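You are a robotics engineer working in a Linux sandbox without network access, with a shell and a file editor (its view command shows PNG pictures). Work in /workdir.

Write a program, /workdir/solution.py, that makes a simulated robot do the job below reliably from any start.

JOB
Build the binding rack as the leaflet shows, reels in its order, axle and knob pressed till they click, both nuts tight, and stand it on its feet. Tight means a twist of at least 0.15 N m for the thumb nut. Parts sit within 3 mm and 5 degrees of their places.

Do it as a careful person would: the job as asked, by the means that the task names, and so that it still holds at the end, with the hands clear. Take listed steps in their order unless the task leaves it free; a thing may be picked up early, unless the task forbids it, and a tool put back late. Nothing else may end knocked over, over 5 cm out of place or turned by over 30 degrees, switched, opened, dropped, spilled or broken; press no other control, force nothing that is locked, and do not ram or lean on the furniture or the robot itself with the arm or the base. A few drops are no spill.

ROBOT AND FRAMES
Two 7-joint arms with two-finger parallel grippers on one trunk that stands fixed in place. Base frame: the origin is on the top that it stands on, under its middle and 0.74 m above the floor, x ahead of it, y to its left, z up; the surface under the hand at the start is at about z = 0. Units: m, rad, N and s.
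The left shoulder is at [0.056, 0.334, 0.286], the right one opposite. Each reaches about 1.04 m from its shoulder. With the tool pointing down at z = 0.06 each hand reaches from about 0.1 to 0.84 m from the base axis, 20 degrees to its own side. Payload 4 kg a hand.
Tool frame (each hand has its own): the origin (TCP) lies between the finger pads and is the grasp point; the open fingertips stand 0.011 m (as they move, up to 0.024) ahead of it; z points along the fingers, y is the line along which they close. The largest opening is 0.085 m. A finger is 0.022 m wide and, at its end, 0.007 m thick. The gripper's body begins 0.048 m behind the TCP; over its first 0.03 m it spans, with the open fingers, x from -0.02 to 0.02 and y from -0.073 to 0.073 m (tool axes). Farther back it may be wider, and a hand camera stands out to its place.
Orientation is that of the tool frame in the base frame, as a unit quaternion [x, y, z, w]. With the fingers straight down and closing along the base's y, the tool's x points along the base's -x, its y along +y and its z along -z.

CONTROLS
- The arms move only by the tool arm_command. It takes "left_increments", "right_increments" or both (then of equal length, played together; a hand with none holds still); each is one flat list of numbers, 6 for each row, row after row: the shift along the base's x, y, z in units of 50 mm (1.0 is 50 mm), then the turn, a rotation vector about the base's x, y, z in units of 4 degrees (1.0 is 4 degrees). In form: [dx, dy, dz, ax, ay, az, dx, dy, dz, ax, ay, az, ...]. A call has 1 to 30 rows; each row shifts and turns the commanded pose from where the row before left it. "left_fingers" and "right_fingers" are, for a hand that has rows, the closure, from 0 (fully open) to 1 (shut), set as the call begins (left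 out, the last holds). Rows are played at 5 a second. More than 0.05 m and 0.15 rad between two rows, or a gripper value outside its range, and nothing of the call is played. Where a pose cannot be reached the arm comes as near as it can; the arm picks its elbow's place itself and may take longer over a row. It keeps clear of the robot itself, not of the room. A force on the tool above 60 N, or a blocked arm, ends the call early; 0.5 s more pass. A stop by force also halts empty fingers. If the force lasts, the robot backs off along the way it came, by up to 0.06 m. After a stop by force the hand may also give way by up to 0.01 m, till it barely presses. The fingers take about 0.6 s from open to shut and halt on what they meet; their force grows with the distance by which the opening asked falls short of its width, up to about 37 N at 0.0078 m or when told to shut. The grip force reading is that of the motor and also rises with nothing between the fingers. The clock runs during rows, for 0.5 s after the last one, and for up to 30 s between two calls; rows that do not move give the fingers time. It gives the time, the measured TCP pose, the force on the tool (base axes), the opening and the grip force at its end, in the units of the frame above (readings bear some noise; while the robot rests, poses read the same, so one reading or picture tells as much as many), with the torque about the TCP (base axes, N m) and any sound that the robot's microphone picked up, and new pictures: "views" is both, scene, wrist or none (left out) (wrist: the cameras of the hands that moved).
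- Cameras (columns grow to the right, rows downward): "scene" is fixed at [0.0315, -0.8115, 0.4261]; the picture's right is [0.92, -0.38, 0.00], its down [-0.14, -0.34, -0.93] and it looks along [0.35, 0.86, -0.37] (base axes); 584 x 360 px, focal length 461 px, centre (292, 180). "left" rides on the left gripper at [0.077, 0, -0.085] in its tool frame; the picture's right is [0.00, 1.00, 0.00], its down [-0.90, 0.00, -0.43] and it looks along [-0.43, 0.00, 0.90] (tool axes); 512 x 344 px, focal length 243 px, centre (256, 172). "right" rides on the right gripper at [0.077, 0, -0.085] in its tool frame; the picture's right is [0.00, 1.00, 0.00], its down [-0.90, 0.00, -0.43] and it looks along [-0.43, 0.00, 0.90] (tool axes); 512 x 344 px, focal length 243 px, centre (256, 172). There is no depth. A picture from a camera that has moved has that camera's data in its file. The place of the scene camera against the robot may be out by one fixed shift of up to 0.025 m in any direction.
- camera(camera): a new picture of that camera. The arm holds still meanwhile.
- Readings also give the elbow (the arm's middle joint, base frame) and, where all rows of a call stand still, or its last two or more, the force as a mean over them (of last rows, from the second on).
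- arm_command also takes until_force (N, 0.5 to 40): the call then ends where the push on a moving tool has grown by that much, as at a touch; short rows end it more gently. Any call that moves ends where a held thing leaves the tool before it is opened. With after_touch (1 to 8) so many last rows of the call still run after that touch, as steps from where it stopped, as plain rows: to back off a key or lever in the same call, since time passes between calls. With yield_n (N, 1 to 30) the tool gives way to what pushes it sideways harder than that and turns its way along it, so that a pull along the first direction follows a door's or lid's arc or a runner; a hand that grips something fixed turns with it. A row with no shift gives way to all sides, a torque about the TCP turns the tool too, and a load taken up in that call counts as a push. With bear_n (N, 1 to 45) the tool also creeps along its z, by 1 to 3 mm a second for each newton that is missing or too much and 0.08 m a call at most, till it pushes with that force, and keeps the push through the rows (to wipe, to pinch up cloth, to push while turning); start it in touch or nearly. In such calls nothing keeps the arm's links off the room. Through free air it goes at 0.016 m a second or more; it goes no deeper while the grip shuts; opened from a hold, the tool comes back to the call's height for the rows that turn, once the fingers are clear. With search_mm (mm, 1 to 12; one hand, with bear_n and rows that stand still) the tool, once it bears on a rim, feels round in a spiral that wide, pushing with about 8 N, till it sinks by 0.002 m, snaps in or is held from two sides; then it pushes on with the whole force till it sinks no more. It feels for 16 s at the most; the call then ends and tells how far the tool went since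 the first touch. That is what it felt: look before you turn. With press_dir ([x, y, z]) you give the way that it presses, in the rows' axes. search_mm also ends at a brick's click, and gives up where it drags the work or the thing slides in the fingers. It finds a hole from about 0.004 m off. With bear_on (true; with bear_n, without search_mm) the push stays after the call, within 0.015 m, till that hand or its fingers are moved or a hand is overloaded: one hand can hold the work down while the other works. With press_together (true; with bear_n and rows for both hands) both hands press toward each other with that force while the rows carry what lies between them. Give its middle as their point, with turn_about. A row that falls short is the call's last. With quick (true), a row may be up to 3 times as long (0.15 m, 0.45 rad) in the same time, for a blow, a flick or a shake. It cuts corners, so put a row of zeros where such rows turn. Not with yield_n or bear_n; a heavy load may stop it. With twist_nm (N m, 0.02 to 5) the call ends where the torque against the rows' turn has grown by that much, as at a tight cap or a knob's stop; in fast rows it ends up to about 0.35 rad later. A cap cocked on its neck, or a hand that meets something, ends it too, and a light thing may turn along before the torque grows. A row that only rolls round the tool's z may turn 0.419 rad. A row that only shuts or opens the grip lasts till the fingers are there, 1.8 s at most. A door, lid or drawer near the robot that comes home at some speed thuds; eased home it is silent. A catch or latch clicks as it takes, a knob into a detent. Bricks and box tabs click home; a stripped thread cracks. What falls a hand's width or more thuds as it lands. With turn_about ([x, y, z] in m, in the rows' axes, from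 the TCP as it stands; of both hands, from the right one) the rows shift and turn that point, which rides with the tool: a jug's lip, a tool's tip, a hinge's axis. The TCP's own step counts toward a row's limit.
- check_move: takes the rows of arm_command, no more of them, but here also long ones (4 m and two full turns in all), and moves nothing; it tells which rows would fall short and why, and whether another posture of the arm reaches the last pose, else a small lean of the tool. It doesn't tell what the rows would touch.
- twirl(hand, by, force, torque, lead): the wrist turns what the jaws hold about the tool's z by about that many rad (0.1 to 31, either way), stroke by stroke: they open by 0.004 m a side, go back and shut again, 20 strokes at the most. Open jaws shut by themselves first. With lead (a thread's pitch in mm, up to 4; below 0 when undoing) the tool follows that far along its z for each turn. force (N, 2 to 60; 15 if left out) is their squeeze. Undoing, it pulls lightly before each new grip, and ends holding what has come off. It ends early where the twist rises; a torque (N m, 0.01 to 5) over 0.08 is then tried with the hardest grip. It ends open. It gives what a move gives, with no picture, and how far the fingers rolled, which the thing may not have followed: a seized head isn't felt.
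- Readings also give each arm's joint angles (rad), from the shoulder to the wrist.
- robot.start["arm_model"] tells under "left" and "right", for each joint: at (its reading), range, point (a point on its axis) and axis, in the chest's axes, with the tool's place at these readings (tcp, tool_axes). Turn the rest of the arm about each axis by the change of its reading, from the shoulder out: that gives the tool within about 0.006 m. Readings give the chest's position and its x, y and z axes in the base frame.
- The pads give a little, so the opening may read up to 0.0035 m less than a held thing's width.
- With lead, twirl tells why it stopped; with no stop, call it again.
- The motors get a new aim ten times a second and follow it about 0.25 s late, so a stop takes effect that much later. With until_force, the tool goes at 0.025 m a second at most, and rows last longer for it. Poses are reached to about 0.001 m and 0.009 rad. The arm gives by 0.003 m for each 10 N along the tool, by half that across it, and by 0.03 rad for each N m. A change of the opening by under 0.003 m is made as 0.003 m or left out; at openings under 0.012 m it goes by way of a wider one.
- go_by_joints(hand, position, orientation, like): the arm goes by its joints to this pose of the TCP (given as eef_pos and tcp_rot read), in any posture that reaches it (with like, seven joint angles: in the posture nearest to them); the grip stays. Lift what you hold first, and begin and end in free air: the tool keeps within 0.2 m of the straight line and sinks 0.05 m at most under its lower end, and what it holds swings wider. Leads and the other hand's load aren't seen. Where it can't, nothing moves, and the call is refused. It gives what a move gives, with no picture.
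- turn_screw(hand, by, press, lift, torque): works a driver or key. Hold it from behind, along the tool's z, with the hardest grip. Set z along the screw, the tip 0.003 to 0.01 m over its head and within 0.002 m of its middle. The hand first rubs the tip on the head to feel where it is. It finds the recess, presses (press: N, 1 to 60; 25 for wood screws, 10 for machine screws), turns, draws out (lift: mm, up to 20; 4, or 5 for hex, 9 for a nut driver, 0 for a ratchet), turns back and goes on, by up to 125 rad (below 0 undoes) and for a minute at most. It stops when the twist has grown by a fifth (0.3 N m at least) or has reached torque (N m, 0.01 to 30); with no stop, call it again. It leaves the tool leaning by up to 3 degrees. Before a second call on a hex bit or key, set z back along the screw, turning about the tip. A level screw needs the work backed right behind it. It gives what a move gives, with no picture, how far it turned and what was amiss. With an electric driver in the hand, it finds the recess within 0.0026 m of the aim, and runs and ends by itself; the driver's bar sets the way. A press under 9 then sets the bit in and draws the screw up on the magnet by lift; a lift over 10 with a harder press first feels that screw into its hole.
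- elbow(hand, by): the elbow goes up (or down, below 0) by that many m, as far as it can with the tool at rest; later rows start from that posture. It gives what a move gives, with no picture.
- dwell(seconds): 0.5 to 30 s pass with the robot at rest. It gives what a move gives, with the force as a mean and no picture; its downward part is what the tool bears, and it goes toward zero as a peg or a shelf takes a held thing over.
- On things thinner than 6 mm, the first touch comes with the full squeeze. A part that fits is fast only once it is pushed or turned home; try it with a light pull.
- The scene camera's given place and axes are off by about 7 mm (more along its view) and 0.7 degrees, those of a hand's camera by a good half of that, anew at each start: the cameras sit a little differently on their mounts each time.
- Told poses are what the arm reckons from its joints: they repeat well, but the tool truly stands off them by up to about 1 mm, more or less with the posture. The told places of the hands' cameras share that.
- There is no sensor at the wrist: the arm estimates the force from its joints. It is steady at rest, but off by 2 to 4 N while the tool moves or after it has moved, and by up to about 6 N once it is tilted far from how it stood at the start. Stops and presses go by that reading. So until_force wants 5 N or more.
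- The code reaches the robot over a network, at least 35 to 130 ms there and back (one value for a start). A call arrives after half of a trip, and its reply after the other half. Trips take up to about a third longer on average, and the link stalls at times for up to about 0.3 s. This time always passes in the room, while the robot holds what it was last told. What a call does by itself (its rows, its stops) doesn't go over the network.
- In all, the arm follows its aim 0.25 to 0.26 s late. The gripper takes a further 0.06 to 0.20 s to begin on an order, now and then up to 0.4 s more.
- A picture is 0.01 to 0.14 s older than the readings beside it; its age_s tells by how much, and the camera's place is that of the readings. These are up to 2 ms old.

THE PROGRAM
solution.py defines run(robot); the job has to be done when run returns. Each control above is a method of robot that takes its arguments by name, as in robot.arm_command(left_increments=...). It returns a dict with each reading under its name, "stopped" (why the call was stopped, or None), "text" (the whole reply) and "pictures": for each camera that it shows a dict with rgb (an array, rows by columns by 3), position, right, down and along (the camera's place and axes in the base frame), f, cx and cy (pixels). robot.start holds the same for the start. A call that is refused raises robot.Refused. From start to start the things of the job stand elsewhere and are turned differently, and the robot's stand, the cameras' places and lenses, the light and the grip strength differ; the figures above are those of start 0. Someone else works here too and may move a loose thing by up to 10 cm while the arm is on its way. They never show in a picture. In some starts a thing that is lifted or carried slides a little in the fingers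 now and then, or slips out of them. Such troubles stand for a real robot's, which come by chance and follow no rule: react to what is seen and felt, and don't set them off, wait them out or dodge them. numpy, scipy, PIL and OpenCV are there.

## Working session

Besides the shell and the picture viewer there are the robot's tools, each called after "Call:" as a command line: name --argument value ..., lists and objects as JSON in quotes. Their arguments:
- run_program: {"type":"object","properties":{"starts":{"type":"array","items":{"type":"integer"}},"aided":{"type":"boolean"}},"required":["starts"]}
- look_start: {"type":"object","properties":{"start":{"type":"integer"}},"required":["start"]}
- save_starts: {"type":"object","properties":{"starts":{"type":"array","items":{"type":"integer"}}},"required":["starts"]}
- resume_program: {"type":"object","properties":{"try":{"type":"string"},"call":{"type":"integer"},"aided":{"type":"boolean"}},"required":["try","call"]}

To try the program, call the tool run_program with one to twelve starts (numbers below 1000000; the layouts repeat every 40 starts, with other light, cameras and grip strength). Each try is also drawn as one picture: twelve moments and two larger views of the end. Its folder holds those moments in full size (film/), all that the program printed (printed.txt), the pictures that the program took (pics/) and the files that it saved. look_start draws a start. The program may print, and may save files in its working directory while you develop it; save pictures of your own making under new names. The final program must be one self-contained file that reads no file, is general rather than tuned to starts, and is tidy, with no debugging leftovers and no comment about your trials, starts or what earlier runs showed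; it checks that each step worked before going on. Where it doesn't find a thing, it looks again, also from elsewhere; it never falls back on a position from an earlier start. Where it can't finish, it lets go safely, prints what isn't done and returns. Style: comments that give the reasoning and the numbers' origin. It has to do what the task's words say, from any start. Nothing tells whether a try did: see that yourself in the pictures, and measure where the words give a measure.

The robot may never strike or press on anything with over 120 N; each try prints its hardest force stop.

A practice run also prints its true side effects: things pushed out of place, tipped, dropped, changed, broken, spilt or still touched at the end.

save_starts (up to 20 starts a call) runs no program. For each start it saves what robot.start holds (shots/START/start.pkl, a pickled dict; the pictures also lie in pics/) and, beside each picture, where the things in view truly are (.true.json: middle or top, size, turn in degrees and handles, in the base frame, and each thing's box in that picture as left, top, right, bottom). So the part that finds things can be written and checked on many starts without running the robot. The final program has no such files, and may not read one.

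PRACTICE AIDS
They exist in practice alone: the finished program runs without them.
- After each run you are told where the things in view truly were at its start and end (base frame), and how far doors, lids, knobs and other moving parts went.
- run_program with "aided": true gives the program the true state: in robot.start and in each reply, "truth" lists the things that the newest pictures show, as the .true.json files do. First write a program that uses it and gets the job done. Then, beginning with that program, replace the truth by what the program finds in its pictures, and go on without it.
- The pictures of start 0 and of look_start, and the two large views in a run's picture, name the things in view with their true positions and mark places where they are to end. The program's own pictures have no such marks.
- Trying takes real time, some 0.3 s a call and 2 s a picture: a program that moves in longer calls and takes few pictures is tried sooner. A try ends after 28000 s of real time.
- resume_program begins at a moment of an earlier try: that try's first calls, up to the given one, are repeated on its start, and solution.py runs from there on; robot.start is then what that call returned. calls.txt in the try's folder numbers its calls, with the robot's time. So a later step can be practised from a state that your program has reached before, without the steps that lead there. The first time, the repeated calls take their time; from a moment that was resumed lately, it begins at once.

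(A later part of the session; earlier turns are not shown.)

```bash
cd /workdir && sed -n '/#### drop axle/,$p' runs/030_start58/dev.txt | grep -v "go_by.*w 0.08[45]\|OFF.*lost" | cut -c1-200 | head -95; echo ......; grep -B32 -A6 "passed its limit" runs/030_start51/dev.txt | cut -c1-220 | head -48
```

```text
#### drop axle over m1 [0.4715 0.4732 0.2365]
  40 t102 r104 arm_c l 4 {'left_fingers': 0.79} [0.4748 0.4717 0.2972] F [ 0.8 -1.7 -0.2] w 0.0184  ['heard: thud']
  41 t103 r106 arm_c l 1 {'left_fingers': 1.0} [0.4748 0.4717 0.2972] F [ 0.8 -1.6 -0.2] w 0.0  
PRINT Mishap: the axle slipped out of the left hand
  42 t104 r107 arm_c l 1 {'left_fingers': 0.72} [0.4748 0.4717 0.2971] F [ 0.7 -1.6 -0.3] w 0.024  
  43 t105 r107 arm_c l 3  [0.4707 0.4727 0.3011] F [ 0.9 -1.8  0.5] w 0.024  
== find axle [0.4757 0.4732 0.1297] 1
  44 t106 r108 arm_c l 1 {'left_fingers': 0.0} [0.471  0.4723 0.3015] F [ 0.4 -1.   1. ] w 0.0853  
    sightings v47 3 size 0.34 0.62 [0.47  0.458 0.115] t8 A cpu 5
    sightings v56 3 size 0.34 0.61 [0.47  0.458 0.115] t8 A cpu 6
    sightings v65 3 size 0.66 0.53 [0.469 0.458 0.115] t8 A cpu 7
    sightings v76 8 size 1.17  cpu 16
    find -> [0.47   0.4583 0.1145] tilt 8 ASKEW None est-true [ 0.   1.3 -1.5] tilt 8 cpu 38
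== rescue axle [0.47   0.4583 0.1145] 0
  99 t252 r305 arm_c l 1 {'left_fingers': 0.79} [0.2863 0.4144 0.3304] F [ 0.4 -1.8  0.5] w 0.0184  
  100 t255 r308 go_by l   [0.4704 0.4581 0.3553] F [ 0.  -0.4  0.9] w 0.0184 dq 0.04 
== take axle [0.4712 0.4734 0.0091] left lean 0 side -94 cost 0.99
    measure v102 axle True 50/0.76 50/0.72 50/0.72 moved [ 0.4 -1.  -0. ] turn [0.  0.  1.4] est-true [ 0.4  0.3 -1.5] tilt 8
  103 t258 r310 arm_c l 7  [0.47   0.4567 0.2715] F [ 0.1 -0.9  0.9] w 0.0184  
    measure v105 axle True 50/0.86 50/0.86 50/0.86 moved [-0.3 -0.1 -0. ] turn [ 0.  -0.  -2.8] est-true [ 0.1  0.2 -1.5] tilt 8
  106 t260 r312 arm_c l 4  [0.4699 0.4575 0.2375] F [ 1.3 -1.6  0.4] w 0.0184  
  107 t262 r313 arm_c l 5 {'until_force': 10.0} [0.4705 0.4573 0.226 ] F [ 0.6 -0.2  0.1] w 0.0184  
  108 t263 r314 arm_c l 3  [0.4704 0.4573 0.2259] F [ 0.7 -1.1  0.6] w 0.0184  
  110 t265 r316 arm_c l 1 {'left_fingers': 1.0} [0.4699 0.4573 0.2254] F [-0.5 -1.2  0.2] w 0.0092  
  111 t266 r318 arm_c l 6  [0.4697 0.4575 0.2676] F [-0.1  0.2 -1. ] w 0.0  ['stopped in row 5 (left hand): the held thing left the tool; the commanded pose is now the measured one']
PRINT Mishap: the axle slipped out of the left hand
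  112 t267 r320 arm_c l 1 {'left_fingers': 0.79} [0.4697 0.4575 0.2673] F [-0.6 -0.2 -0.4] w 0.018  
  113 t268 r321 arm_c l 3  [0.4697 0.4573 0.2709] F [ 0.  -0.8  0.4] w 0.018  
  114 t270 r323 arm_c l 7  [0.4699 0.4583 0.3566] F [ 0.3 -1.2  1.7] w 0.018  
== find axle [0.4713 0.4728 0.0513] 1
  115 t272 r323 arm_c l 1 {'left_fingers': 0.0} [0.4699 0.4583 0.3562] F [ 0.8 -1.1  1.2] w 0.0853  
    sightings v118 3 size 0.34  cpu 5
    sightings v127 3 size 0.67 0.61 [0.691 0.34  0.007] t91 cpu 8
    sightings v136 3 size 0.34 0.58 [0.691 0.339 0.007] t91 cpu 5
    sightings v153 8 size 1.17 0.58 [0.692 0.338 0.007] t91 cpu 13
    find -> [0.6913 0.339  0.0071] tilt 91  None est-true [-0.7  1.   0.1] tilt 91 cpu 36
## ckpt 175 step 0
== make_room ['axle', 'frame']
== rescue axle [0.6913 0.339  0.0071] 1
  176 t443 r502 arm_c l 1 {'left_fingers': 0.79} [0.2857 0.414  0.3301] F [1.3 1.2 0.9] w 0.018  
  177 t446 r504 go_by l   [0.6578 0.2826 0.1553] F [ 0.9 -0.2  0.5] w 0.018 dq 0.00 
== take axle [0.7455 0.4306 0.0092] left lean 0 side -121 cost 2.98
    measure v179 axle True 116/0.72 116/0.58 116/0.71 moved [2.1 1.4 0. ] turn [ 0.  -0.  -0.1] est-true [1.4 2.4 0.1] tilt 91
  180 t449 r507 arm_c l 7  [0.6606 0.2848 0.0706] F [-1.4  1.1  1.7] w 0.018  
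    measure v182 axle True 61/0.85 61/0.79 61/0.43 moved [-0.9  0.2 -0. ] turn [-0.   0.  -0.2] est-true [0.6 2.6 0.1] tilt 91
  183 t452 r510 arm_c l 4  [0.6587 0.2855 0.0375] F [-1.3 -0.2  0. ] w 0.018  
  184 t453 r511 arm_c l 6 {'until_force': 10.0} [0.659  0.2846 0.0252] F [ 0.6 -0.1 -0.3] w 0.018  
  185 t454 r512 arm_c l 3  [0.6591 0.2847 0.0251] F [-0.9 -1.   3.6] w 0.018  
  187 t456 r514 arm_c l 1 {'left_fingers': 1.0} [0.659  0.2847 0.0252] F [-1.3 -1.   4. ] w 0.01  
  188 t458 r517 arm_c l 6  [0.6591 0.2849 0.0706] F [-1.4 -1.2  0.6] w 0.01  
  189 t460 r519 arm_c l 7  [0.6589 0.2836 0.1554] F [ 0.5 -1.4 -0.6] w 0.0096  
== put_down left axle
PRINT Mishap: there is no place to put the axle down
## ckpt 189 step 0
## ckpt 189 lower 0
== bring left axle frame [0.2158 0.0789 0.002 ] [-0.  0.  1.]
PRINT Mishap: no free way leads to the place for the axle
== put_down left axle
PRINT Mishap: there is no place to put the axle down
== put_down left axle
PRINT Mishap: there is no place to put the axle down
== put_down left axle
PRINT Mishap: there is no place to put the axle down
== put_down left axle
PRINT Mishap: there is no place to put the axle down
== put_down left axle
PRINT Mishap: there is no place to put the axle down
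== put_down left axle
PRINT Mishap: there is no place to put the axle down
PRINT Stopped: that did not get better with more tries. Not done: axle, sleeve, sleeve, sleeve, sleeve, cheek, knob, standing the rack up
== put_down left axle
real 846 s, cpu 360 s
......
  345 t580 r717 go_by r   [ 0.4428 -0.2581  0.3682] F [ 0.2  1.7 -0.2] w 0.0396 dq 0.04 
  346 t583 r719 go_by r   [ 0.2369 -0.507   0.4501] F [ 1.4  0.7 -1. ] w 0.0396 dq 0.01 
  347 t584 r720 arm_c l 1 {'left_fingers': 0.0} [0.301  0.3945 0.45  ] F [ 0.5 -0.1 -0.4] w 0.0853  
  348 t587 r722 go_by l   [0.3894 0.0997 0.2412] F [-0.2  0.5 -0.3] w 0.0853 dq 0.02 
    OFF v350 rack frame [0.363, -0.021, 0.107] tilt 0 nearest frame [-35. -16.   1.]  
    OFF v350 rail sleeve [0.34, -0.083, 0.145] tilt 0 nearest sleeve [-26. -18.  -0.]  
    OFF v350 rail sleeve [0.308, 0.016, 0.145] tilt 0 nearest sleeve [-40. -24.  -0.]  
    OFF v350 rail sleeve [0.34, -0.084, 0.058] tilt 0 nearest sleeve [-26. -17.  -0.]  
    OFF v350 rail sleeve [0.308, 0.015, 0.058] tilt 0 nearest sleeve [-40. -23.  -0.]  
    OFF v350 end cheek [0.363, -0.02, 0.192] tilt 6 nearest cheek [-35. -17.   3.]  
    OFF v350 reel axle [0.395, -0.011, 0.108] tilt 0 nearest axle [-38. -11.   1.]  
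  351 t592 r726 go_by l   [0.3552 0.0394 0.2413] F [ 0.2  0.3 -0.7] w 0.0853 dq 0.03 
    OFF v353 rack frame [0.363, -0.021, 0.107] tilt 0 nearest frame [-35. -16.   1.]  
    OFF v353 rail sleeve [0.34, -0.083, 0.145] tilt 0 nearest sleeve [-26. -18.  -0.]  
    OFF v353 rail sleeve [0.308, 0.016, 0.145] tilt 0 nearest sleeve [-40. -24.  -0.]  
    OFF v353 rail sleeve [0.34, -0.084, 0.058] tilt 0 nearest sleeve [-26. -17.  -0.]  
    OFF v353 rail sleeve [0.308, 0.015, 0.058] tilt 0 nearest sleeve [-40. -23.  -0.]  
    OFF v353 end cheek [0.363, -0.02, 0.192] tilt 6 nearest cheek [-35. -17.   3.]  
    OFF v353 reel axle [0.395, -0.011, 0.108] tilt 0 nearest axle [-38. -11.   1.]  
  354 t596 r730 go_by l   [0.2853 0.0394 0.2418] F [ 0.2  0.8 -0.8] w 0.0853 dq 0.07 
    OFF v356 rack frame [0.363, -0.021, 0.107] tilt 0 nearest frame [-35. -16.   1.]  
    OFF v356 rail sleeve [0.34, -0.083, 0.145] tilt 0 nearest sleeve [-26. -18.  -0.]  
    OFF v356 rail sleeve [0.308, 0.016, 0.145] tilt 0 nearest sleeve [-40. -24.  -0.]  
    OFF v356 rail sleeve [0.34, -0.084, 0.058] tilt 0 nearest sleeve [-26. -17.  -0.]  
    OFF v356 rail sleeve [0.308, 0.015, 0.058] tilt 0 nearest sleeve [-40. -23.  -0.]  
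    OFF v356 end cheek [0.363, -0.02, 0.192] tilt 6 nearest cheek [-35. -17.   3.]  
    OFF v356 reel axle [0.395, -0.011, 0.108] tilt 0 nearest axle [-38. -11.   1.]  
    sightings v350 3 size 0.34 1.00 [0.321 0.1   0.01 ] t0 cpu 1
    find -> [0.3206 0.1001 0.01  ] tilt 0  None  cpu 2
    rescue -> True cpu 3
## ckpt 356 step 6
  357 t600 r735 arm_c l 1 {'left_fingers': 0.53} [0.2854 0.0393 0.2417] F [ 0.1  0.8 -0.7] w 0.0403  
  358 t602 r741 go_by l   [0.325  0.0842 0.1979] F [-0.8 -0.9  4. ] w 0.0529 dq 0.24 ['stops so far: 1, the hardest at 67 N', 'stopped (left hand): the force on the tool passed its limit at 67 N (the readings are from af
PRINT Mishap: the left arm was stopped (left hand): the force on the tool passed its limit at 67 N (the readings are from after the stop); the commanded pose is now the measured one
== find frame [ 0.3574 -0.0221  0.    ] 2
  359 t606 r746 arm_c l 15  [0.3235 0.0848 0.2873] F [-0.9  0.6 -0.7] w 0.0475  ['stops so far: 1, the hardest at 67 N']
  360 t611 r750 go_by l   [0.3009 0.3948 0.45  ] F [ 0.1  0.2 -0.4] w 0.0475 dq 0.04 ['stops so far: 1, the hardest at 67 N']
  361 t612 r750 arm_c r 1 {'right_fingers': 0.0} [ 0.237  -0.5069  0.4501] F [ 1.   0.7 -0.3] w 0.085  ['stops so far: 1, the hardest at 67 N']
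  362 t615 r752 go_by r   [ 0.4245 -0.3303  0.4067] F [ 0.2  0.6 -1.7] w 0.085 dq 0.07 ['stops so far: 1, the hardest at 67 N']
  363 t616 r753 go_by r   [ 0.4312 -0.0364  0.3146] F [ 0.8  1.1 -1.3] w 0.0853 dq 0.01 ['stops so far: 1, the hardest at 67 N']
```

```bash
cd /workdir && wc -l src/*.py && cat src/a_head.py src/b_arm.py
```

```text
   180 src/a_head.py
   343 src/b_arm.py
   195 src/c_things.py
    97 src/d_view.py
   245 src/e_motion.py
   132 src/f_fit.py
   472 src/g_find.py
   189 src/h_look.py
   343 src/i_handle.py
   233 src/j_rack.py
   321 src/k_job.py
  2750 total
"""Build the binding rack that the leaflet shows, and stand it on its feet.

The rack is built lying on its fixed cheek, with the axle and both rods upright, so that
every part goes on from above. The hands' cameras find the parts; each part is measured
again before it is taken and, in the fingers, before it is put on. Spacers, reels and
sleeves are carried all the way down to their seats by a hand that leans clear of the
shaft. The controller does not know the room, so postures and paths are planned here.

Units are m, rad and N, in the robot's base frame, unless a name or comment says degrees.
"""
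import contextlib
import functools
import itertools

import cv2
import numpy as np
from scipy.spatial import cKDTree
from scipy.spatial.transform import Rotation

# ------------------------------------------------------------------ the kit, as measured
# A cheek is a T: a foot bar with a round-ended stem. Its own frame has the origin under
# the axle hole, x along the bar, y up the stem and z through the board.
BOARD = 0.014
BAR_HALF, BAR_TOP, FOOT = 0.072, -0.056, -0.092
STEM_HALF, STEM_TOP = 0.022, 0.026
RODS = np.array([[-0.052, -0.074, 0.0], [0.052, -0.074, 0.0]])
ROD_R, AXLE_R = 0.003, 0.005
TIP_Z = 0.215                    # where the rods and the seated axle end
OVER_ALL = TIP_Z + 0.015         # a height that clears everything on the bench
AXLE_LENGTH, AXLE_STUB, COLLAR_R, COLLAR_H = 0.213, 0.012, 0.009, 0.003
# Outer radius, height and bore radius of the turned parts.
TURNED = {'reel': (0.028, 0.030, 0.006), 'spacer': (0.0115, 0.010, 0.006),
          'sleeve': (0.009, 0.087, 0.0038), 'nut': (0.013, 0.013, 0.003),
          'knob': (0.013, 0.020, 0.0), 'axle': (AXLE_R, AXLE_LENGTH, 0.0),
          'rod': (ROD_R, TIP_Z, 0.0)}
# Radius by which their lower and upper rims are rounded.
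ROUNDINGS = {'reel': (0.001, 0.001), 'spacer': (0.0005, 0.0005), 'nut': (0.0008, 0.0008), 'knob': (0.0003, 0.0045)}
# The holder is a board with a socket for the axle and four pegs for the sleeves, along x.
HOLDER_HALF, HOLDER_H, PEG_TOP = (0.1275, 0.030), 0.016, 0.040
SOCKET_X, PEG_XS = -0.100, (-0.047, 0.003, 0.053, 0.103)
# The leaflet is an A3 sheet on a stand; the bench stands in a corner of the room.
LEAFLET_W, LEAFLET_H, LEAFLET_SLOPE = 0.420, 0.297, np.radians(60)
BENCH_DEPTH, BENCH_WIDTH = 0.79, 1.17
# Where its view from above shows the four reels, from the fixed cheek to the knob.
LEAFLET_REELS = [(0.088 + 0.0193 * k, 0.044, 0) for k in range(4)]
# Hue (degrees) of each reel against the grey bench.
REEL_HUES = {'red': 0, 'yellow': 43, 'teal': 175, 'purple': 270}

HANDS = ('left', 'right')
X, Y, Z = np.eye(3)


class Trouble(Exception):
    """A step did not work out; the message says what was seen or felt."""


class NoRoom(Trouble):
    """Nothing can be moved to give the hands more room at these things."""

    def __init__(self, things):
        super().__init__(f'the hands cannot get at the {things[0].name} as they need to')
        self.things = things


# ------------------------------------------------------------------------------ geometry
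def unit(v):
    v = np.asarray(v, float)
    return v / np.maximum(np.linalg.norm(v, axis=-1, keepdims=True), 1e-12)


def turn(axis, angle):
    """Rotation matrices about one axis, for one angle or an array of them."""
    angle = np.asarray(angle, float)[..., None, None]
    x, y, z = axis
    k = np.array([[0, -z, y], [z, 0, -x], [-y, x, 0]], float)
    return np.eye(3) + np.sin(angle) * k + (1 - np.cos(angle)) * (k @ k)


def from_rotvec(v):
    return Rotation.from_rotvec(v).as_matrix()


def to_rotvec(R):
    return Rotation.from_matrix(R).as_rotvec()


def swing(a, b):
    """The smallest rotation that takes direction a to direction b."""
    axis = np.cross(unit(a), unit(b))
    return from_rotvec(unit(axis) * np.arctan2(np.linalg.norm(axis), unit(a) @ unit(b)))


def wrap(angle):
    return (angle + np.pi) % (2 * np.pi) - np.pi


def heading(v):
    return float(np.arctan2(v[1], v[0]))


def level(angle):
    """The level unit vector with this heading."""
    return np.array([np.cos(angle), np.sin(angle), 0.0])


def flat(v):
    return np.array([v[0], v[1], 0.0])


class Pose:
    """A place p and axes R (as columns). a @ b is pose b, given in a, seen from outside a."""

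    def __init__(self, p=(0, 0, 0), R=None):
        self.p = np.array(p, float)
        self.R = np.eye(3) if R is None else np.array(R, float)

    def __matmul__(self, other):
        return Pose(self.at(other.p), self.R @ other.R)

    def inverse(self):
        return Pose(-self.R.T @ self.p, self.R.T)

    def at(self, local):
        return np.asarray(local, float) @ self.R.T + self.p

    def local(self, point):
        return (np.asarray(point, float) - self.p) @ self.R

    def moved(self, shift):
        return Pose(self.p + shift, self.R)

    def raised(self, dz):
        return self.moved(dz * Z)

    def toward(self, other, share):
        return Pose(self.p + share * (other.p - self.p),
                    from_rotvec(share * to_rotvec(other.R @ self.R.T)) @ self.R)

    def distance(self, other):
        """Shift and turn between two poses."""
        return np.linalg.norm(other.p - self.p), np.linalg.norm(to_rotvec(other.R @ self.R.T))

    @property
    def yaw(self):
        return heading(self.R[:, 0])


def lying(point, yaw=0.0):
    return Pose(point, turn(Z, yaw))


def tool_axes(side, lean=0.0):
    """Fingers down, camera on the given heading, the hand leaning over to the camera's side."""
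    return turn(Z, side) @ turn(Y, lean) @ np.diag([1.0, -1.0, -1.0])


def line(a, b, spacing):
    a, b = np.asarray(a, float), np.asarray(b, float)
    return np.linspace(a, b, max(2, int(np.ceil(np.linalg.norm(b - a) / spacing)) + 1))


def balls(points, radius):
    """Obstacles are sets of spheres: rows of x, y, z and radius."""
    points = np.asarray(points, float).reshape(-1, 3)
    return np.column_stack([points, np.broadcast_to(radius, len(points))])


def cores(spheres):
    """Spheres bulge out of what they stand for; shrunk like this they lie just within it."""
    return balls(spheres[:, :3], np.maximum(0.55 * spheres[:, 3], spheres[:, 3] - 0.008))


def slab_balls(x0, x1, y0, y1, height):
    """Spheres that fill a board lying on z = 0; they bulge out of it by about 2 mm."""
    r = height / 2
    xs = line([x0 + r], [x1 - r], 1.6 * r)[:, 0]
    ys = line([y0 + r], [y1 - r], 1.6 * r)[:, 0]
    return balls([(x, y, r) for x in xs for y in ys], r + 0.002)


# ------------------------------------------------------------------- the robot's own body
FULL_OPENING = 0.085
FINGER_HALF = 0.011
CAMERA_AT = np.array([0.077, 0.0, -0.085])
CAMERA_ALONG = unit([-0.43, 0.0, 0.90])


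def finger_reach(opening):
    """How far the fingertips stand ahead of the TCP.

    Each finger swings on a 57 mm link; this gives the stated 11 mm open and 24 mm shut.
    """
    return -0.032 + np.sqrt(0.0568 ** 2 - (opening / 2 - 0.0054) ** 2)


def box(x0, x1, y0, y1, z0, z1, pose=None):
    """A box as its middle's pose and half sizes."""
    low, high = np.minimum([x0, y0, z0], [x1, y1, z1]), np.maximum([x0, y0, z0], [x1, y1, z1])
    return (pose or Pose()) @ Pose((low + high) / 2), (high - low) / 2


def box_corners(pose, half):
    return pose.at(np.array(list(itertools.product((-1, 1), repeat=3))) * half)


def hand_boxes(opening):
    """The hand in the tool frame, measured in the other hand's pictures; fingers first."""
    tip, gap = finger_reach(opening), opening / 2
    wide = 0.064 + 0.13 * opening
    fingers = [box(-FINGER_HALF, FINGER_HALF, s * gap, s * (gap + 0.014), tip - 0.038, tip)
               for s in (-1, 1)]
    knuckles = [box(-0.019, 0.019, s * (gap + 0.002), s * (gap + 0.033), tip - 0.062, tip - 0.038)
                for s in (-1, 1)]
    return fingers + knuckles + [
        box(-0.020, 0.020, -wide, wide, -0.098, tip - 0.062),     # palm and linkage
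        box(-0.038, 0.038, -0.038, 0.038, -0.170, -0.098),        # motor housing
        box(-0.053, -0.027, -0.018, 0.018, -0.116, -0.079),       # box opposite the camera
        box(0.035, 0.092, -0.022, 0.022, -0.122, -0.080),         # camera and its strut
        box(0.092, 0.100, -0.022, 0.022, -0.110, -0.090),
        box(0.030, 0.082, -0.047, 0.047, -0.165, -0.133)]         # wrist module


# The camera mast between the arms: its foot, the bracket on it and the pole leaning back.
MAST = np.vstack([
    balls([0.028 * level(a) + z * Z for a in np.arange(8) * np.pi / 4 for z in (0.02, 0.05)], 0.024),
    balls([(x, y, 0.088) for x in np.linspace(-0.075, 0.05, 8) for y in (-0.018, 0.018)], 0.019),
    balls(line([0, 0, 0.1], [-0.2, 0, 0.73], 0.025), 0.026),
    balls(line([-0.2, 0, 0.73], [-0.17, 0, 0.9], 0.05), 0.07)])


class Arm:
    """Kinematics of one arm. All methods take arrays of postures or poses."""

    # Spheres along the links, as (from joint, to joint, share of the way, radius).
    LINKS = np.array([(1, 3, s, 0.052) for s in np.linspace(0.3, 0.85, 6)] + [(1, 3, 1, 0.062)]
                     + [(3, 5, s, 0.048) for s in np.linspace(0.15, 0.85, 6)] + [(3, 5, 1, 0.054)]
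                     + [(5, 6, s, 0.043) for s in np.linspace(0.25, 0.85, 4)])
    # The controller swings the elbow by itself as a rolling joint passes about 2.5 rad.
    # Short of that, and of the other joints' ends, it moves the joints as little as it can.
    LOW = np.array([-2.75, -2.1, -2.5, 0.2, -2.5, -1.97, -2.5])
    HIGH = np.array([2.75, 2.1, 2.5, 2.47, 2.5, 1.97, 2.5])

    def __init__(self, start, hand):
        model = start['arm_model'][hand]
        chest = Pose(start['chest position'], np.array(start['chest axes']).T)
        self.points = chest.at(model['point'])
        self.axes = unit(np.array(model['axis']) @ chest.R.T)
        self.tool = Pose(chest.at(model['tcp']),
                         Rotation.from_matrix(chest.R @ np.array(model['tool_axes']).T).as_matrix())
        # Restate the model for the upright arm, where all readings are zero.
        self.points, self.axes, p, R = self.forward(-np.array(model['at']))
        self.tool = Pose(p, R)
        self.signs = np.sign([self.axes[i, 1 if i % 2 else 2] for i in range(7)])
        self.shoulder = np.append(self.points[0, :2], self.points[1, 2])
        self.upper, self.fore, self.hand = np.diff(np.append(self.points[[1, 3, 5], 2], p[2]))
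        self.column = np.vstack([balls(line(flat(self.shoulder), self.shoulder, 0.025), 0.051),
                                 balls(self.shoulder, 0.068)])

    def forward(self, q):
        """Joint places, joint axes and the tool's p and R."""
        q = np.asarray(q, float)
        R = np.broadcast_to(np.eye(3), q.shape[:-1] + (3, 3))
        shift = np.zeros(q.shape[:-1] + (3,))
        points, axes = [], []
        for i in range(7):
            points.append(R @ self.points[i] + shift)
            axes.append(R @ self.axes[i])
            R = R @ turn(self.axes[i], q[..., i])
            shift = points[-1] - R @ self.points[i]
        return np.stack(points, -2), np.stack(axes, -2), R @ self.tool.p + shift, R @ self.tool.R

    def follow(self, q, p, R, rounds=3):
        """The postures nearest to q with the tool at p, R, and whether they get there."""
        for step in range(rounds + 1):
            points, axes, p_now, R_now = self.forward(q)
            error = np.hstack([p - p_now, to_rotvec(R @ R_now.transpose(0, 2, 1))])
            if step == rounds:
                return q, np.abs(error).max(1) < 0.001
            J = np.concatenate([np.cross(axes, p_now[:, None] - points), axes], axis=2)
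            change = J @ np.linalg.solve(J.transpose(0, 2, 1) @ J + 1e-5 * np.eye(6), error[..., None])
            q = q + np.clip(change[..., 0], -0.4, 0.4)

    def inverse(self, p, R, swivel, wrist):
        """Postures with the elbow swung by swivel from its top, for a wrist bend of sign wrist.

        The closed form for a ball shoulder and wrist is off by the links' 12 mm side
        steps, which follow() then takes out.
        """
        def roll_bend_roll(M, sign):
            return np.stack([np.arctan2(sign * M[:, 1, 2], sign * M[:, 0, 2]),
                             sign * np.arccos(np.clip(M[:, 2, 2], -1, 1)),
                             np.arctan2(sign * M[:, 2, 1], -sign * M[:, 2, 0])], 1)

        reach = p - R[:, :, 2] * self.hand - self.shoulder
        along = unit(reach)
        span = np.clip(np.linalg.norm(reach, axis=1), 0.15, self.upper + self.fore - 1e-4)
        bend = np.arccos((span ** 2 - self.upper ** 2 - self.fore ** 2) / (2 * self.upper * self.fore))
        ahead = (self.upper ** 2 - self.fore ** 2 + span ** 2) / (2 * span)
        up = unit(Z - along * along[:, 2:])
        out = np.cos(swivel)[:, None] * up + np.sin(swivel)[:, None] * np.cross(up, along)
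        link = unit(along * ahead[:, None] + out * np.sqrt(self.upper ** 2 - ahead ** 2)[:, None])
        hinge = unit(np.cross(link, along)) * self.signs[3]
        upper = np.stack([np.cross(hinge, link), hinge, link], 2)
        a, b = roll_bend_roll(upper, 1), roll_bend_roll(upper, -1)
        shoulder = np.where(((a ** 2).sum(1) <= (b ** 2).sum(1))[:, None], a, b)
        fore = upper @ turn(Y, bend * self.signs[3])
        rest = roll_bend_roll(fore.transpose(0, 2, 1) @ R @ self.tool.R.T, wrist)
        q = np.column_stack([shoulder, bend * self.signs[3], rest]) * self.signs
        return self.follow(q, p, R, rounds=4)

    def within(self, q):
        return ((q > self.LOW) & (q < self.HIGH)).all(-1)

    @staticmethod
    def strain(q):
        """A cost for nearness to the joints' ends, a straight elbow and a straight wrist."""
        q = np.abs(q)
        return ((np.maximum(q[..., [0, 2, 4, 6]] - 1.9, 0) ** 2).sum(-1) * 2
                + np.maximum(q[..., 3] - 2.3, 0) * 3 + np.maximum(0.6 - q[..., 3], 0) * 3
                + np.maximum(q[..., 5] - 1.8, 0) * 3 + np.maximum(0.45 - q[..., 5], 0) * 4)

    def link_balls(self, joints):
        """Middles of the LINKS spheres, from the joint places."""
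        a, b = (joints[..., self.LINKS[:, k].astype(int), :] for k in (0, 1))
        return a + (b - a) * self.LINKS[:, 2:3]

    def body(self, q, opening):
        """The whole arm as an obstacle for the other one."""
        joints, _, p, R = self.forward(q)
        wide = 0.03 + opening / 4
        hand = [((0, 0, -0.12), 0.055), ((0.07, 0, -0.10), 0.04), ((0.05, 0.025, -0.15), 0.04),
                ((0.05, -0.025, -0.15), 0.04), ((0, wide, -0.06), 0.04), ((0, -wide, -0.06), 0.04),
                ((0, opening / 2, 0), 0.03), ((0, -opening / 2, 0), 0.03)]
        return np.vstack([self.column, balls(self.link_balls(joints), self.LINKS[:, 3]),
                          balls(Pose(p, R).at([c for c, _ in hand]), [r for _, r in hand])])


class Room:
    """What one arm has to keep clear of, and with what in its hand.

    Clearances are what is left beyond a margin: 3 mm for the hand, whose place is known
    to about 1 mm, 15 mm for the links, and 12 mm more toward the robot itself, where the
    controller would step in. A load has none, since it may lie close by its neighbours.
    """
    FAR = 0.06

    def __init__(self, arm, things, robot_parts, corner, floor, opening, load, mates):
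        """load is a list of boxes in the tool frame. It and the fingers may come as near as
        they like to the bench and to the spheres in mates."""
        self.arm, self.corner, self.floor = arm, corner, floor
        margin = np.array([0, 0, 0, 0.012])
        self.cloud = np.vstack([mates, things, robot_parts + margin])
        for_hand = np.vstack([self.cloud, arm.column + margin]) + (0, 0, 0, 0.003)
        for_load = np.vstack([things, robot_parts, arm.column]) - (0, 0, 0, 0.002)
        self.boxes = [(pose, half, k < 2, for_hand[len(mates) * (k < 2):].astype(np.float32))
                      for k, (pose, half) in enumerate(hand_boxes(opening))]
        self.boxes += [(pose, half, True, for_load.astype(np.float32)) for pose, half in load]

    def hand_clearance(self, p, R):
        clear = np.full(len(p), self.FAR)
        for pose, half, may_touch, cloud in self.boxes:
            centres, radii = cloud[:, :3], cloud[:, 3]
            middle, axes = p + R @ pose.p, R @ pose.R
            spread = np.abs(axes) @ half
            above = middle[:, 2] - spread[:, 2] - self.floor
            above = np.where(above > -0.002, self.FAR, above) if may_touch and not self.floor \
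                else above - 0.008
            clear = np.minimum(clear, np.minimum(
                above, (self.corner - middle[:, :2] - spread[:, :2]).min(1) - 0.015))
            middle = middle.astype(np.float32)
            apart = (middle ** 2).sum(1)[:, None] + (centres ** 2).sum(1) - 2 * middle @ centres.T
            i, j = np.nonzero(apart < (np.linalg.norm(half) + radii + self.FAR / 2) ** 2)
            beyond = np.abs(np.einsum('nij,ni->nj', axes[i], centres[j] - middle[i])) - half
            gap = np.linalg.norm(np.maximum(beyond, 0), axis=1) + np.minimum(beyond.max(1), 0)
            np.minimum.at(clear, i, gap - radii[j])
        return clear

    def link_clearance(self, joints):
        middles = self.arm.link_balls(joints)
        radii = self.arm.LINKS[:, 3] + 0.015
        walls = np.minimum((self.corner - middles[..., :2]).min(-1), middles[..., 2] - self.floor)
        # The upper arm's root cannot shun a wall that stands close by the shoulder.
        root = np.where(np.arange(len(radii)) < 3, 0.015, 0)
        clear = (walls - radii + root).min(-1)
        cloud = self.cloud[self.cloud[:, 2] + self.cloud[:, 3] > middles[..., 2].min() - 0.12]
        centres = cloud[:, :3].astype(np.float32)
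        for k, radius in enumerate(radii):
            middle = middles[:, k].astype(np.float32)
            apart = (middle ** 2).sum(1)[:, None] + (centres ** 2).sum(1) - 2 * middle @ centres.T
            clear = np.minimum(clear, (np.sqrt(np.maximum(apart, 0)) - cloud[:, 3]).min(1) - radius)
        return np.minimum(clear, self.FAR)

    def line_clearance(self, p, R):
        """The hand's least clearance along each of the lines that sample_lines gives."""
        return self.hand_clearance(p.reshape(-1, 3), R.reshape(-1, 3, 3)).reshape(p.shape[:2]).min(1)

    @staticmethod
    def tightness(clearance):
        """A cost for a hand that has under 15 mm to spare."""
        return 80 * np.maximum(0.015 - clearance, 0)

    def clearance(self, q):
        joints, _, p, R = self.arm.forward(q)
        return np.minimum(self.hand_clearance(p, R), self.link_clearance(joints))

    def postures(self, options, q_now):
        """Rank ways to run through a few tool poses in straight lines.

        options is a list of (cost, poses), all with equally many poses. Gives a list of
        (cost, option's index, postures at the first and the last pose), the best first.
        """
        p, R = sample_lines([poses for _, poses in options])
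        steps, clear = p.shape[1], self.line_clearance(p, R)
        tries = np.array(list(itertools.product(
            np.flatnonzero(clear > 0), np.radians([0, -12, 12, -25, 25, -45, 45]), (1, -1))))
        if not len(tries):
            return []
        index, swivel = tries[:, 0].astype(int), tries[:, 1]
        q, good = self.arm.inverse(p[index, 0], R[index, 0], swivel, tries[:, 2])
        first, strain, links = q.copy(), np.zeros(len(q)), np.full(len(q), self.FAR)
        alive = np.flatnonzero(good & self.arm.within(q))
        for step in range(steps):
            if not len(alive):
                return []
            new, good = self.arm.follow(q[alive], p[index[alive], step], R[index[alive], step], 2)
            good &= self.arm.within(new) & (np.abs(new - q[alive]).max(1) < 0.45)
            q[alive] = new
            strain[alive] = np.maximum(strain[alive], self.arm.strain(new))
            if step % 2 == 0 or step == steps - 1:
                links[alive] = np.minimum(links[alive], self.link_clearance(self.arm.forward(new)[0]))
            alive = alive[good & (links[alive] > 0)]
        cost = (np.array([c for c, _ in options])[index] + strain + 0.4 * np.abs(swivel)
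                + self.tightness(clear[index]) + 30 * np.maximum(0.035 - links, 0)
                + 0.15 * np.abs(first - q_now).max(1) + 0.03 * np.abs(first - q_now).sum(1))
        return [(cost[k], index[k], first[k], q[k]) for k in alive[np.argsort(cost[alive])]]

    def path(self, q0, q1, spare=0.015):
        """Postures that lead from q0 to q1 in straight joint moves, or None.

        The way keeps spare room beyond the margins, less only as near an end as is needed there.
        From an end within the margins it has to get out soon.
        """
        ends = np.array([q0, q1])
        end_clear, end_p = self.clearance(ends), self.arm.forward(ends)[2]

        def free(a, b):
            q = np.linspace(a, b, 3 + int(np.abs(b - a).max() / 0.04))
            _, _, p, R = self.arm.forward(q)
            # The fingers keep pointing down, unless the wrist has to bend over to its other side.
            if (R[:, 2, 2] > (-0.25 if a[5] * b[5] > 0 else 0.5)).any():
                return False
            away = np.linalg.norm(p[:, None] - end_p, axis=2)
            ramp = np.minimum(end_clear + 0.5 * away, end_clear.clip(0) + 0.1 * away) - 0.002
            need = np.clip(ramp.min(1), -0.015, spare)
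            return all((self.clearance(q[part]) >= need[part]).all()
                       for part in (slice(2, None, 5), slice(None)) if len(q[part]))

        if free(q0, q1):
            return [q1]
        # Detours run through postures above the two ends and above places between them.
        rng = np.random.default_rng(0)
        share = np.r_[np.repeat([0.0, 1.0], 24), rng.uniform(0.1, 0.9, 72)][:, None]
        q = q0 + share * (q1 - q0)
        _, _, p, R = self.arm.forward(q)
        shift = rng.normal(0, 0.06, p.shape) * rng.uniform(0, 1.5, (len(p), 1))
        shift[:, 2] = rng.uniform(0.04, np.maximum(0.5 - p[:, 2], 0.1))
        upright = np.cross(R[:, :, 2], -Z) * rng.uniform(0, 1, (len(p), 1)) ** 2
        for part in np.linspace(0.2, 1, 5):
            q, good = self.arm.follow(q, p + part * shift, from_rotvec(part * upright) @ R)
        q = q[good & (np.abs(q) < self.arm.HIGH + 0.05).all(1)]
        if q0[5] * q1[5] < 0:
            # A straight wrist makes the arm long, so it bends over where the elbow is folded.
            folded = (q0 + share[48:72] * (q1 - q0)) * (0, 0, 0, 0, 1, 0, 1)
            folded[:, [0, 1, 3]] = rng.uniform((-0.6, -0.5, 1.9), (1.0, 0.2, 2.4), (24, 3))
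            q = np.vstack([q] + [folded + np.eye(7)[5] * bend for bend in (-0.4, 0.4)])
        q = q[self.clearance(q) > min(spare, end_clear.max())] if len(q) else q
        nodes = np.vstack([ends, q])
        length = np.linalg.norm(nodes[:, None] - nodes, axis=2) + 0.4
        length[0, 1] = length[1, 0] = np.inf
        checked = set()
        for _ in range(400):
            route = shortest_route(length)
            if route is None:
                break
            for a, b in zip(route, route[1:]):
                if (a, b) not in checked and not free(nodes[a], nodes[b]):
                    length[a, b] = length[b, a] = np.inf
                    break
                checked.add((a, b))
            else:
                return list(nodes[route[1:]])
        return None


def shortest_route(length):
    """The shortest chain of nodes from 0 to 1 in a matrix of lengths, or None."""
    best, before = length[0].copy(), np.zeros(len(length), int)
    for _ in range(4):
        through = best[:, None] + length
        better = through.min(0) < best
        before[better], best[better] = through.argmin(0)[better], through.min(0)[better]
    if not np.isfinite(best[1]):
        return None
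    route = [1]
    while route[0] != 0:
        route.insert(0, before[route[0]])
    return route


def sample_lines(chains):
    """p and R at most 15 mm and 0.12 rad apart along each chain of poses."""
    p = np.array([[pose.p for pose in chain] for chain in chains])
    R = np.array([[pose.R for pose in chain] for chain in chains])
    all_p, all_R = [p[:, 0]], [R[:, 0]]
    for k in range(p.shape[1] - 1):
        shift, spin = p[:, k + 1] - p[:, k], to_rotvec(R[:, k + 1] @ R[:, k].transpose(0, 2, 1))
        steps = max(np.linalg.norm(shift, axis=1).max() / 0.015, np.linalg.norm(spin, axis=1).max() / 0.12)
        for share in np.linspace(0, 1, int(steps) + 2)[1:]:
            all_p.append(p[:, k] + share * shift)
            all_R.append(from_rotvec(share * spin) @ R[:, k])
    return np.stack(all_p, 1), np.stack(all_R, 1)
```

```bash
cd /workdir && cat src/e_motion.py
```

```text
# ------------------------------------------------------------------------ moving the hands
TOUCH = 7.0      # N; the force reading is off by up to 4 N while the arm moves


class Way:
    """A planned run of one hand through some poses, with its first and last posture."""

    def __init__(self, cost, hand, poses, q, q_end, tag):
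        self.cost, self.hand, self.poses, self.q, self.q_end, self.tag = cost, hand, poses, q, q_end, tag


class Hands:
    """The robot's controls, with planning against what is known of the bench."""

    def __init__(self, robot):
        self.robot, self.reading = robot, robot.start
        self.arms = {hand: Arm(robot.start, hand) for hand in HANDS}
        self.mounts = {hand: np.zeros(6) for hand in HANDS}
        self.held = dict.fromkeys(HANDS)         # the thing in each hand
        self.hold = dict.fromkeys(HANDS)         # and its pose in the tool frame
        self.way_out = dict.fromkeys(HANDS)      # see withdraw()
        self.things = []
        self.heard = []
        # Until they are seen, the walls count as just clear of the arms, and all up to the
        # top of the axle as solid.
        reach = np.vstack([self.body(hand) for hand in HANDS])
        self.corner = (reach[:, :2] + reach[:, 3:]).max(0).clip(min=(0.64, 0.39))
        self.floor = OVER_ALL

    # ---- state
    def pose(self, hand):
        return Pose(self.reading[hand + '_eef_pos'],
                    Rotation.from_quat(self.reading[hand + '_tcp_rot']).as_matrix())

    def joints(self, hand):
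        return np.array(self.reading[hand + '_joint angles'])

    def opening(self, hand):
        return self.reading[hand + '_gripper_width']

    def force(self, hand):
        return np.array(self.reading[hand + '_ft_force'])

    def body(self, hand):
        return self.arms[hand].body(self.joints(hand), self.opening(hand))

    def call(self, control, **arguments):
        self.reading = getattr(self.robot, control)(**arguments)
        self.heard += [text[6:].strip() for text in self.reading['text'].splitlines()
                       if text.startswith('heard:')]
        for hand, thing in self.held.items():
            if thing is not None:
                thing.pose = self.pose(hand) @ self.hold[hand]
        return self.reading['stopped']

    def view(self, hand, picture):
        return View(picture, self.mounts[hand], self.pose(hand), self.opening(hand),
                    np.vstack([MAST, self.arms[hand].column, self.body(other(hand))]))

    def look(self, hand):
        """A picture from this hand, once it has come to rest."""
        self.rest(hand)
        return self.view(hand, self.robot.camera(camera=hand)['pictures'][hand])

    # ---- straight moves
    def rows(self, hand, rows, **options):
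        """Play rows of (shift, rotation vector); gives the reason if the call was stopped."""
        rows = np.reshape(rows, (-1, 6)) / np.repeat([0.05, np.radians(4)], 3)
        for first in range(0, len(rows), 30):
            options[hand + '_increments'] = rows[first:first + 30].ravel().tolist()
            stopped = self.call('arm_command', **options)
            if stopped:
                return stopped
        return None

    def rest(self, hand, rows=1, **options):
        return self.rows(hand, np.zeros((rows, 6)), **options)

    def move(self, hand, goal, step=0.02, touch=None):
        """Go straight to a pose. With touch (N), stop at such a push and tell if there was one."""
        now = self.pose(hand)
        change = np.append(goal.p - now.p, to_rotvec(goal.R @ now.R.T))
        shift, spin = now.distance(goal)
        count = int(max(shift / step, spin / 0.08)) + 1
        # Shorter first and last rows keep the lagging arm on the line and let it settle.
        shares = np.r_[0.5, np.ones(count - 1), 0.35, 0.15] / count
        stopped = self.rows(hand, np.outer(shares, change), **({'until_force': touch} if touch else {}))
        self.check_hold(hand)
        if stopped and not (touch and 'as much as was asked' in stopped):
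            raise Trouble(f'the {hand} hand was {stopped}')
        if not stopped and not touch and self.pose(hand).distance(goal)[0] > 0.004:
            # An arm that set out while pressing on something ends off by as much as it was sprung.
            if self.move(hand, goal, 0.005, TOUCH) or self.pose(hand).distance(goal)[0] > 0.006:
                raise Trouble(f'the {hand} hand fell short of its goal')
        return bool(stopped)

    def settle(self, hand, goal, point=(0, 0, 0)):
        """Go to a pose, and bring one point of the tool frame as near to its place as can be.

        The controller ignores changes of under about 1 mm, so each correction rides on a
        small hop. Against something in the way, corrections would only add up to a hard push.
        """
        free = self.force(hand)
        self.move(hand, goal)
        for _ in range(3):
            self.rest(hand)
            error = goal.at(point) - self.pose(hand).at(point)
            if np.linalg.norm(error) < 0.0007 or np.linalg.norm(self.force(hand) - free) > TOUCH:
                break
            self.rows(hand, [[*(error + 0.0015 * Z), 0, 0, 0], [0, 0, -0.0015, 0, 0, 0]])

    def roll(self, hand, angle, step=0.4, **options):
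        """Roll about the tool's z, in rows of at most step; gives the reason if it was stopped."""
        count = int(abs(angle) / step) + 1
        return self.rows(hand, [[0, 0, 0, *self.pose(hand).R[:, 2] * angle / count]] * count + [[0] * 6], **options)

    def press(self, hand):
        """Push down harder and harder, then ease off; tells whether there was a click.

        The arm is springy, so that a step of 2 mm adds about 5 N. Push fits take 45 N at most.
        """
        self.heard.clear()
        top, free, steps = self.pose(hand).p[2], self.force(hand)[2], 0
        while not self.clicked() and self.force(hand)[2] - free < 50 and steps < 20:
            if self.rows(hand, [[0, 0, -0.002, 0, 0, 0], [0] * 6]):
                return self.clicked()
            steps += 1
        spring = self.pose(hand).p[2] - (top - 0.002 * steps)
        self.rows(hand, [[0, 0, spring / 4, 0, 0, 0]] * 4 + [[0] * 6])
        return self.clicked()

    def clicked(self):
        return any('snap' in sound or 'click' in sound for sound in self.heard)

    def set_opening(self, hand, opening):
        if abs(self.opening(hand) - opening) > 0.002 or opening == 0:
            self.rest(hand, **{hand + '_fingers': float(np.clip(1 - opening / FULL_OPENING, 0, 1))})

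    def check_hold(self, hand):
        thing = self.held[hand]
        if thing is not None and self.opening(hand) < min(thing.gripped - 0.003, 0.7 * thing.gripped):
            self.held[hand] = None
            thing.lost = True
            raise Trouble(f'the {thing.name} slipped out of the {hand} hand')

    def withdraw(self, hand):
        """Leave close quarters by the way in: straight up to a height, then to a pose.

        Whoever takes the hand close to something notes these in way_out, with the opening
        for empty fingers, so that it also gets out when a step breaks off.
        """
        if self.way_out[hand]:
            opening, height, pose = self.way_out[hand]
            if self.held[hand] is None:
                squeezing = self.reading[hand + '_gripper_force'] > 10
                self.set_opening(hand, max(opening, self.opening(hand) + 0.005 * squeezing))
            if self.pose(hand).p[2] < height - 0.003:
                self.move(hand, self.pose(hand).raised(height - self.pose(hand).p[2]), step=0.012)
            self.move(hand, pose)
            self.way_out[hand] = None

    # ---- planning
    def room(self, hand, opening=None, load=None, mate=None, others=None, without=None, snug=False):
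        """The obstacles for one arm.

        load is (thing, its pose in the tool frame), and mate the thing that it goes onto or
        comes off. others are spheres for the other arm, if that is not where it will be.
        without is a thing to leave out. With snug, the fingers keep no margin from things.
        """
        if load is None and self.held[hand] is not None:
            load = self.held[hand], self.hold[hand]
        gone = load[0] if load else without
        carried = [gone, *gone.riders] if gone else []
        mates = [t for t in ([mate, *mate.riders] if mate else []) if t not in carried]
        things = spheres_of(t for t in self.things if t not in carried + mates and not t.lost)
        return Room(self.arms[hand], cores(things) if snug else things,
                    np.vstack([MAST, self.body(other(hand)) if others is None else others]),
                    self.corner, self.floor, self.opening(hand) if opening is None else opening,
                    load[0].boxes(load[1]) if load else [], np.vstack([spheres_of(mates)] + [things] * snug))

    def ways(self, hand, options, **room):
        """Plan options of (cost, poses, tag); gives each option's best Way, the best first."""
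        ways = {}
        if options:
            for cost, k, *ends in self.room(hand, **room).postures([o[:2] for o in options], self.joints(hand)):
                _, poses, tag = options[k]
                across = max(0, poses[-1].p[1] * (-1 if hand == 'left' else 1))
                ways.setdefault(k, Way(cost + 4 * across, hand, poses, *ends, tag))
        return sorted(ways.values(), key=lambda way: way.cost)

    def travel(self, hand, q, tight=False):
        """Go by the joints to a posture; False if no way is found.

        Unless things are tight, the way gives everything a berth, the other arm a wide one.
        """
        room = self.room(hand, others=self.body(other(hand)) + (0, 0, 0, 0 if tight else 0.02))
        path = room.path(self.joints(hand), q, 0.004 if tight else 0.015)
        for node in path or []:
            self.move_joints(hand, self.joints(hand), node)
        return path is not None

    def move_joints(self, hand, q0, q1):
        """One straight move of the joints.

        go_by_joints takes a detour where the tool would stray 0.2 m from its line or sink
        0.05 m under its lower end, and refuses some moves. So a move is halved till it keeps
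        well within those bounds and is accepted; a short one can also be made in rows.
        """
        _, _, p, R = self.arms[hand].forward(np.linspace(q0, q1, 11))
        strays = np.linalg.norm(p - np.linspace(p[0], p[-1], 11), axis=1).max()
        if strays < 0.1 and p[:, 2].min() > min(p[0, 2], p[-1, 2]) - 0.025:
            try:
                stopped = self.call('go_by_joints', hand=hand, position=p[-1].tolist(), like=q1.tolist(),
                                    orientation=Rotation.from_matrix(R[-1]).as_quat().tolist())
            except self.robot.Refused:
                if np.abs(q1 - q0).max() < 0.25:
                    self.move(hand, Pose(p[-1], R[-1]))
                    return
            else:
                self.check_hold(hand)
                if stopped:
                    raise Trouble(f'the {hand} arm was {stopped}')
                return
        self.move_joints(hand, q0, (q0 + q1) / 2)
        self.move_joints(hand, (q0 + q1) / 2, q1)

    def reach(self, ways):
        """Go to the first pose of the best of these ways that a path leads to, if any."""
        tries = [(way, False) for way in ways[:6]] + [(way, True) for way in ways[:2]]
        return next((way for way, tight in tries if self.travel(way.hand, way.q, tight)), None)

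    def view_options(self, target, distance, sides, leans=(0.0,)):
        """Poses that put a point in the middle of the picture; the first side is preferred."""
        options = []
        for side, lean in itertools.product(sides, leans):
            R = tool_axes(side, lean)
            pose = Pose(target - R @ (CAMERA_AT + distance * CAMERA_ALONG), R)
            options.append((abs(wrap(side - sides[0])) + 2 * abs(lean - leans[0]), [pose], None))
        return options


def other(hand):
    return HANDS[1 - HANDS.index(hand)]
```

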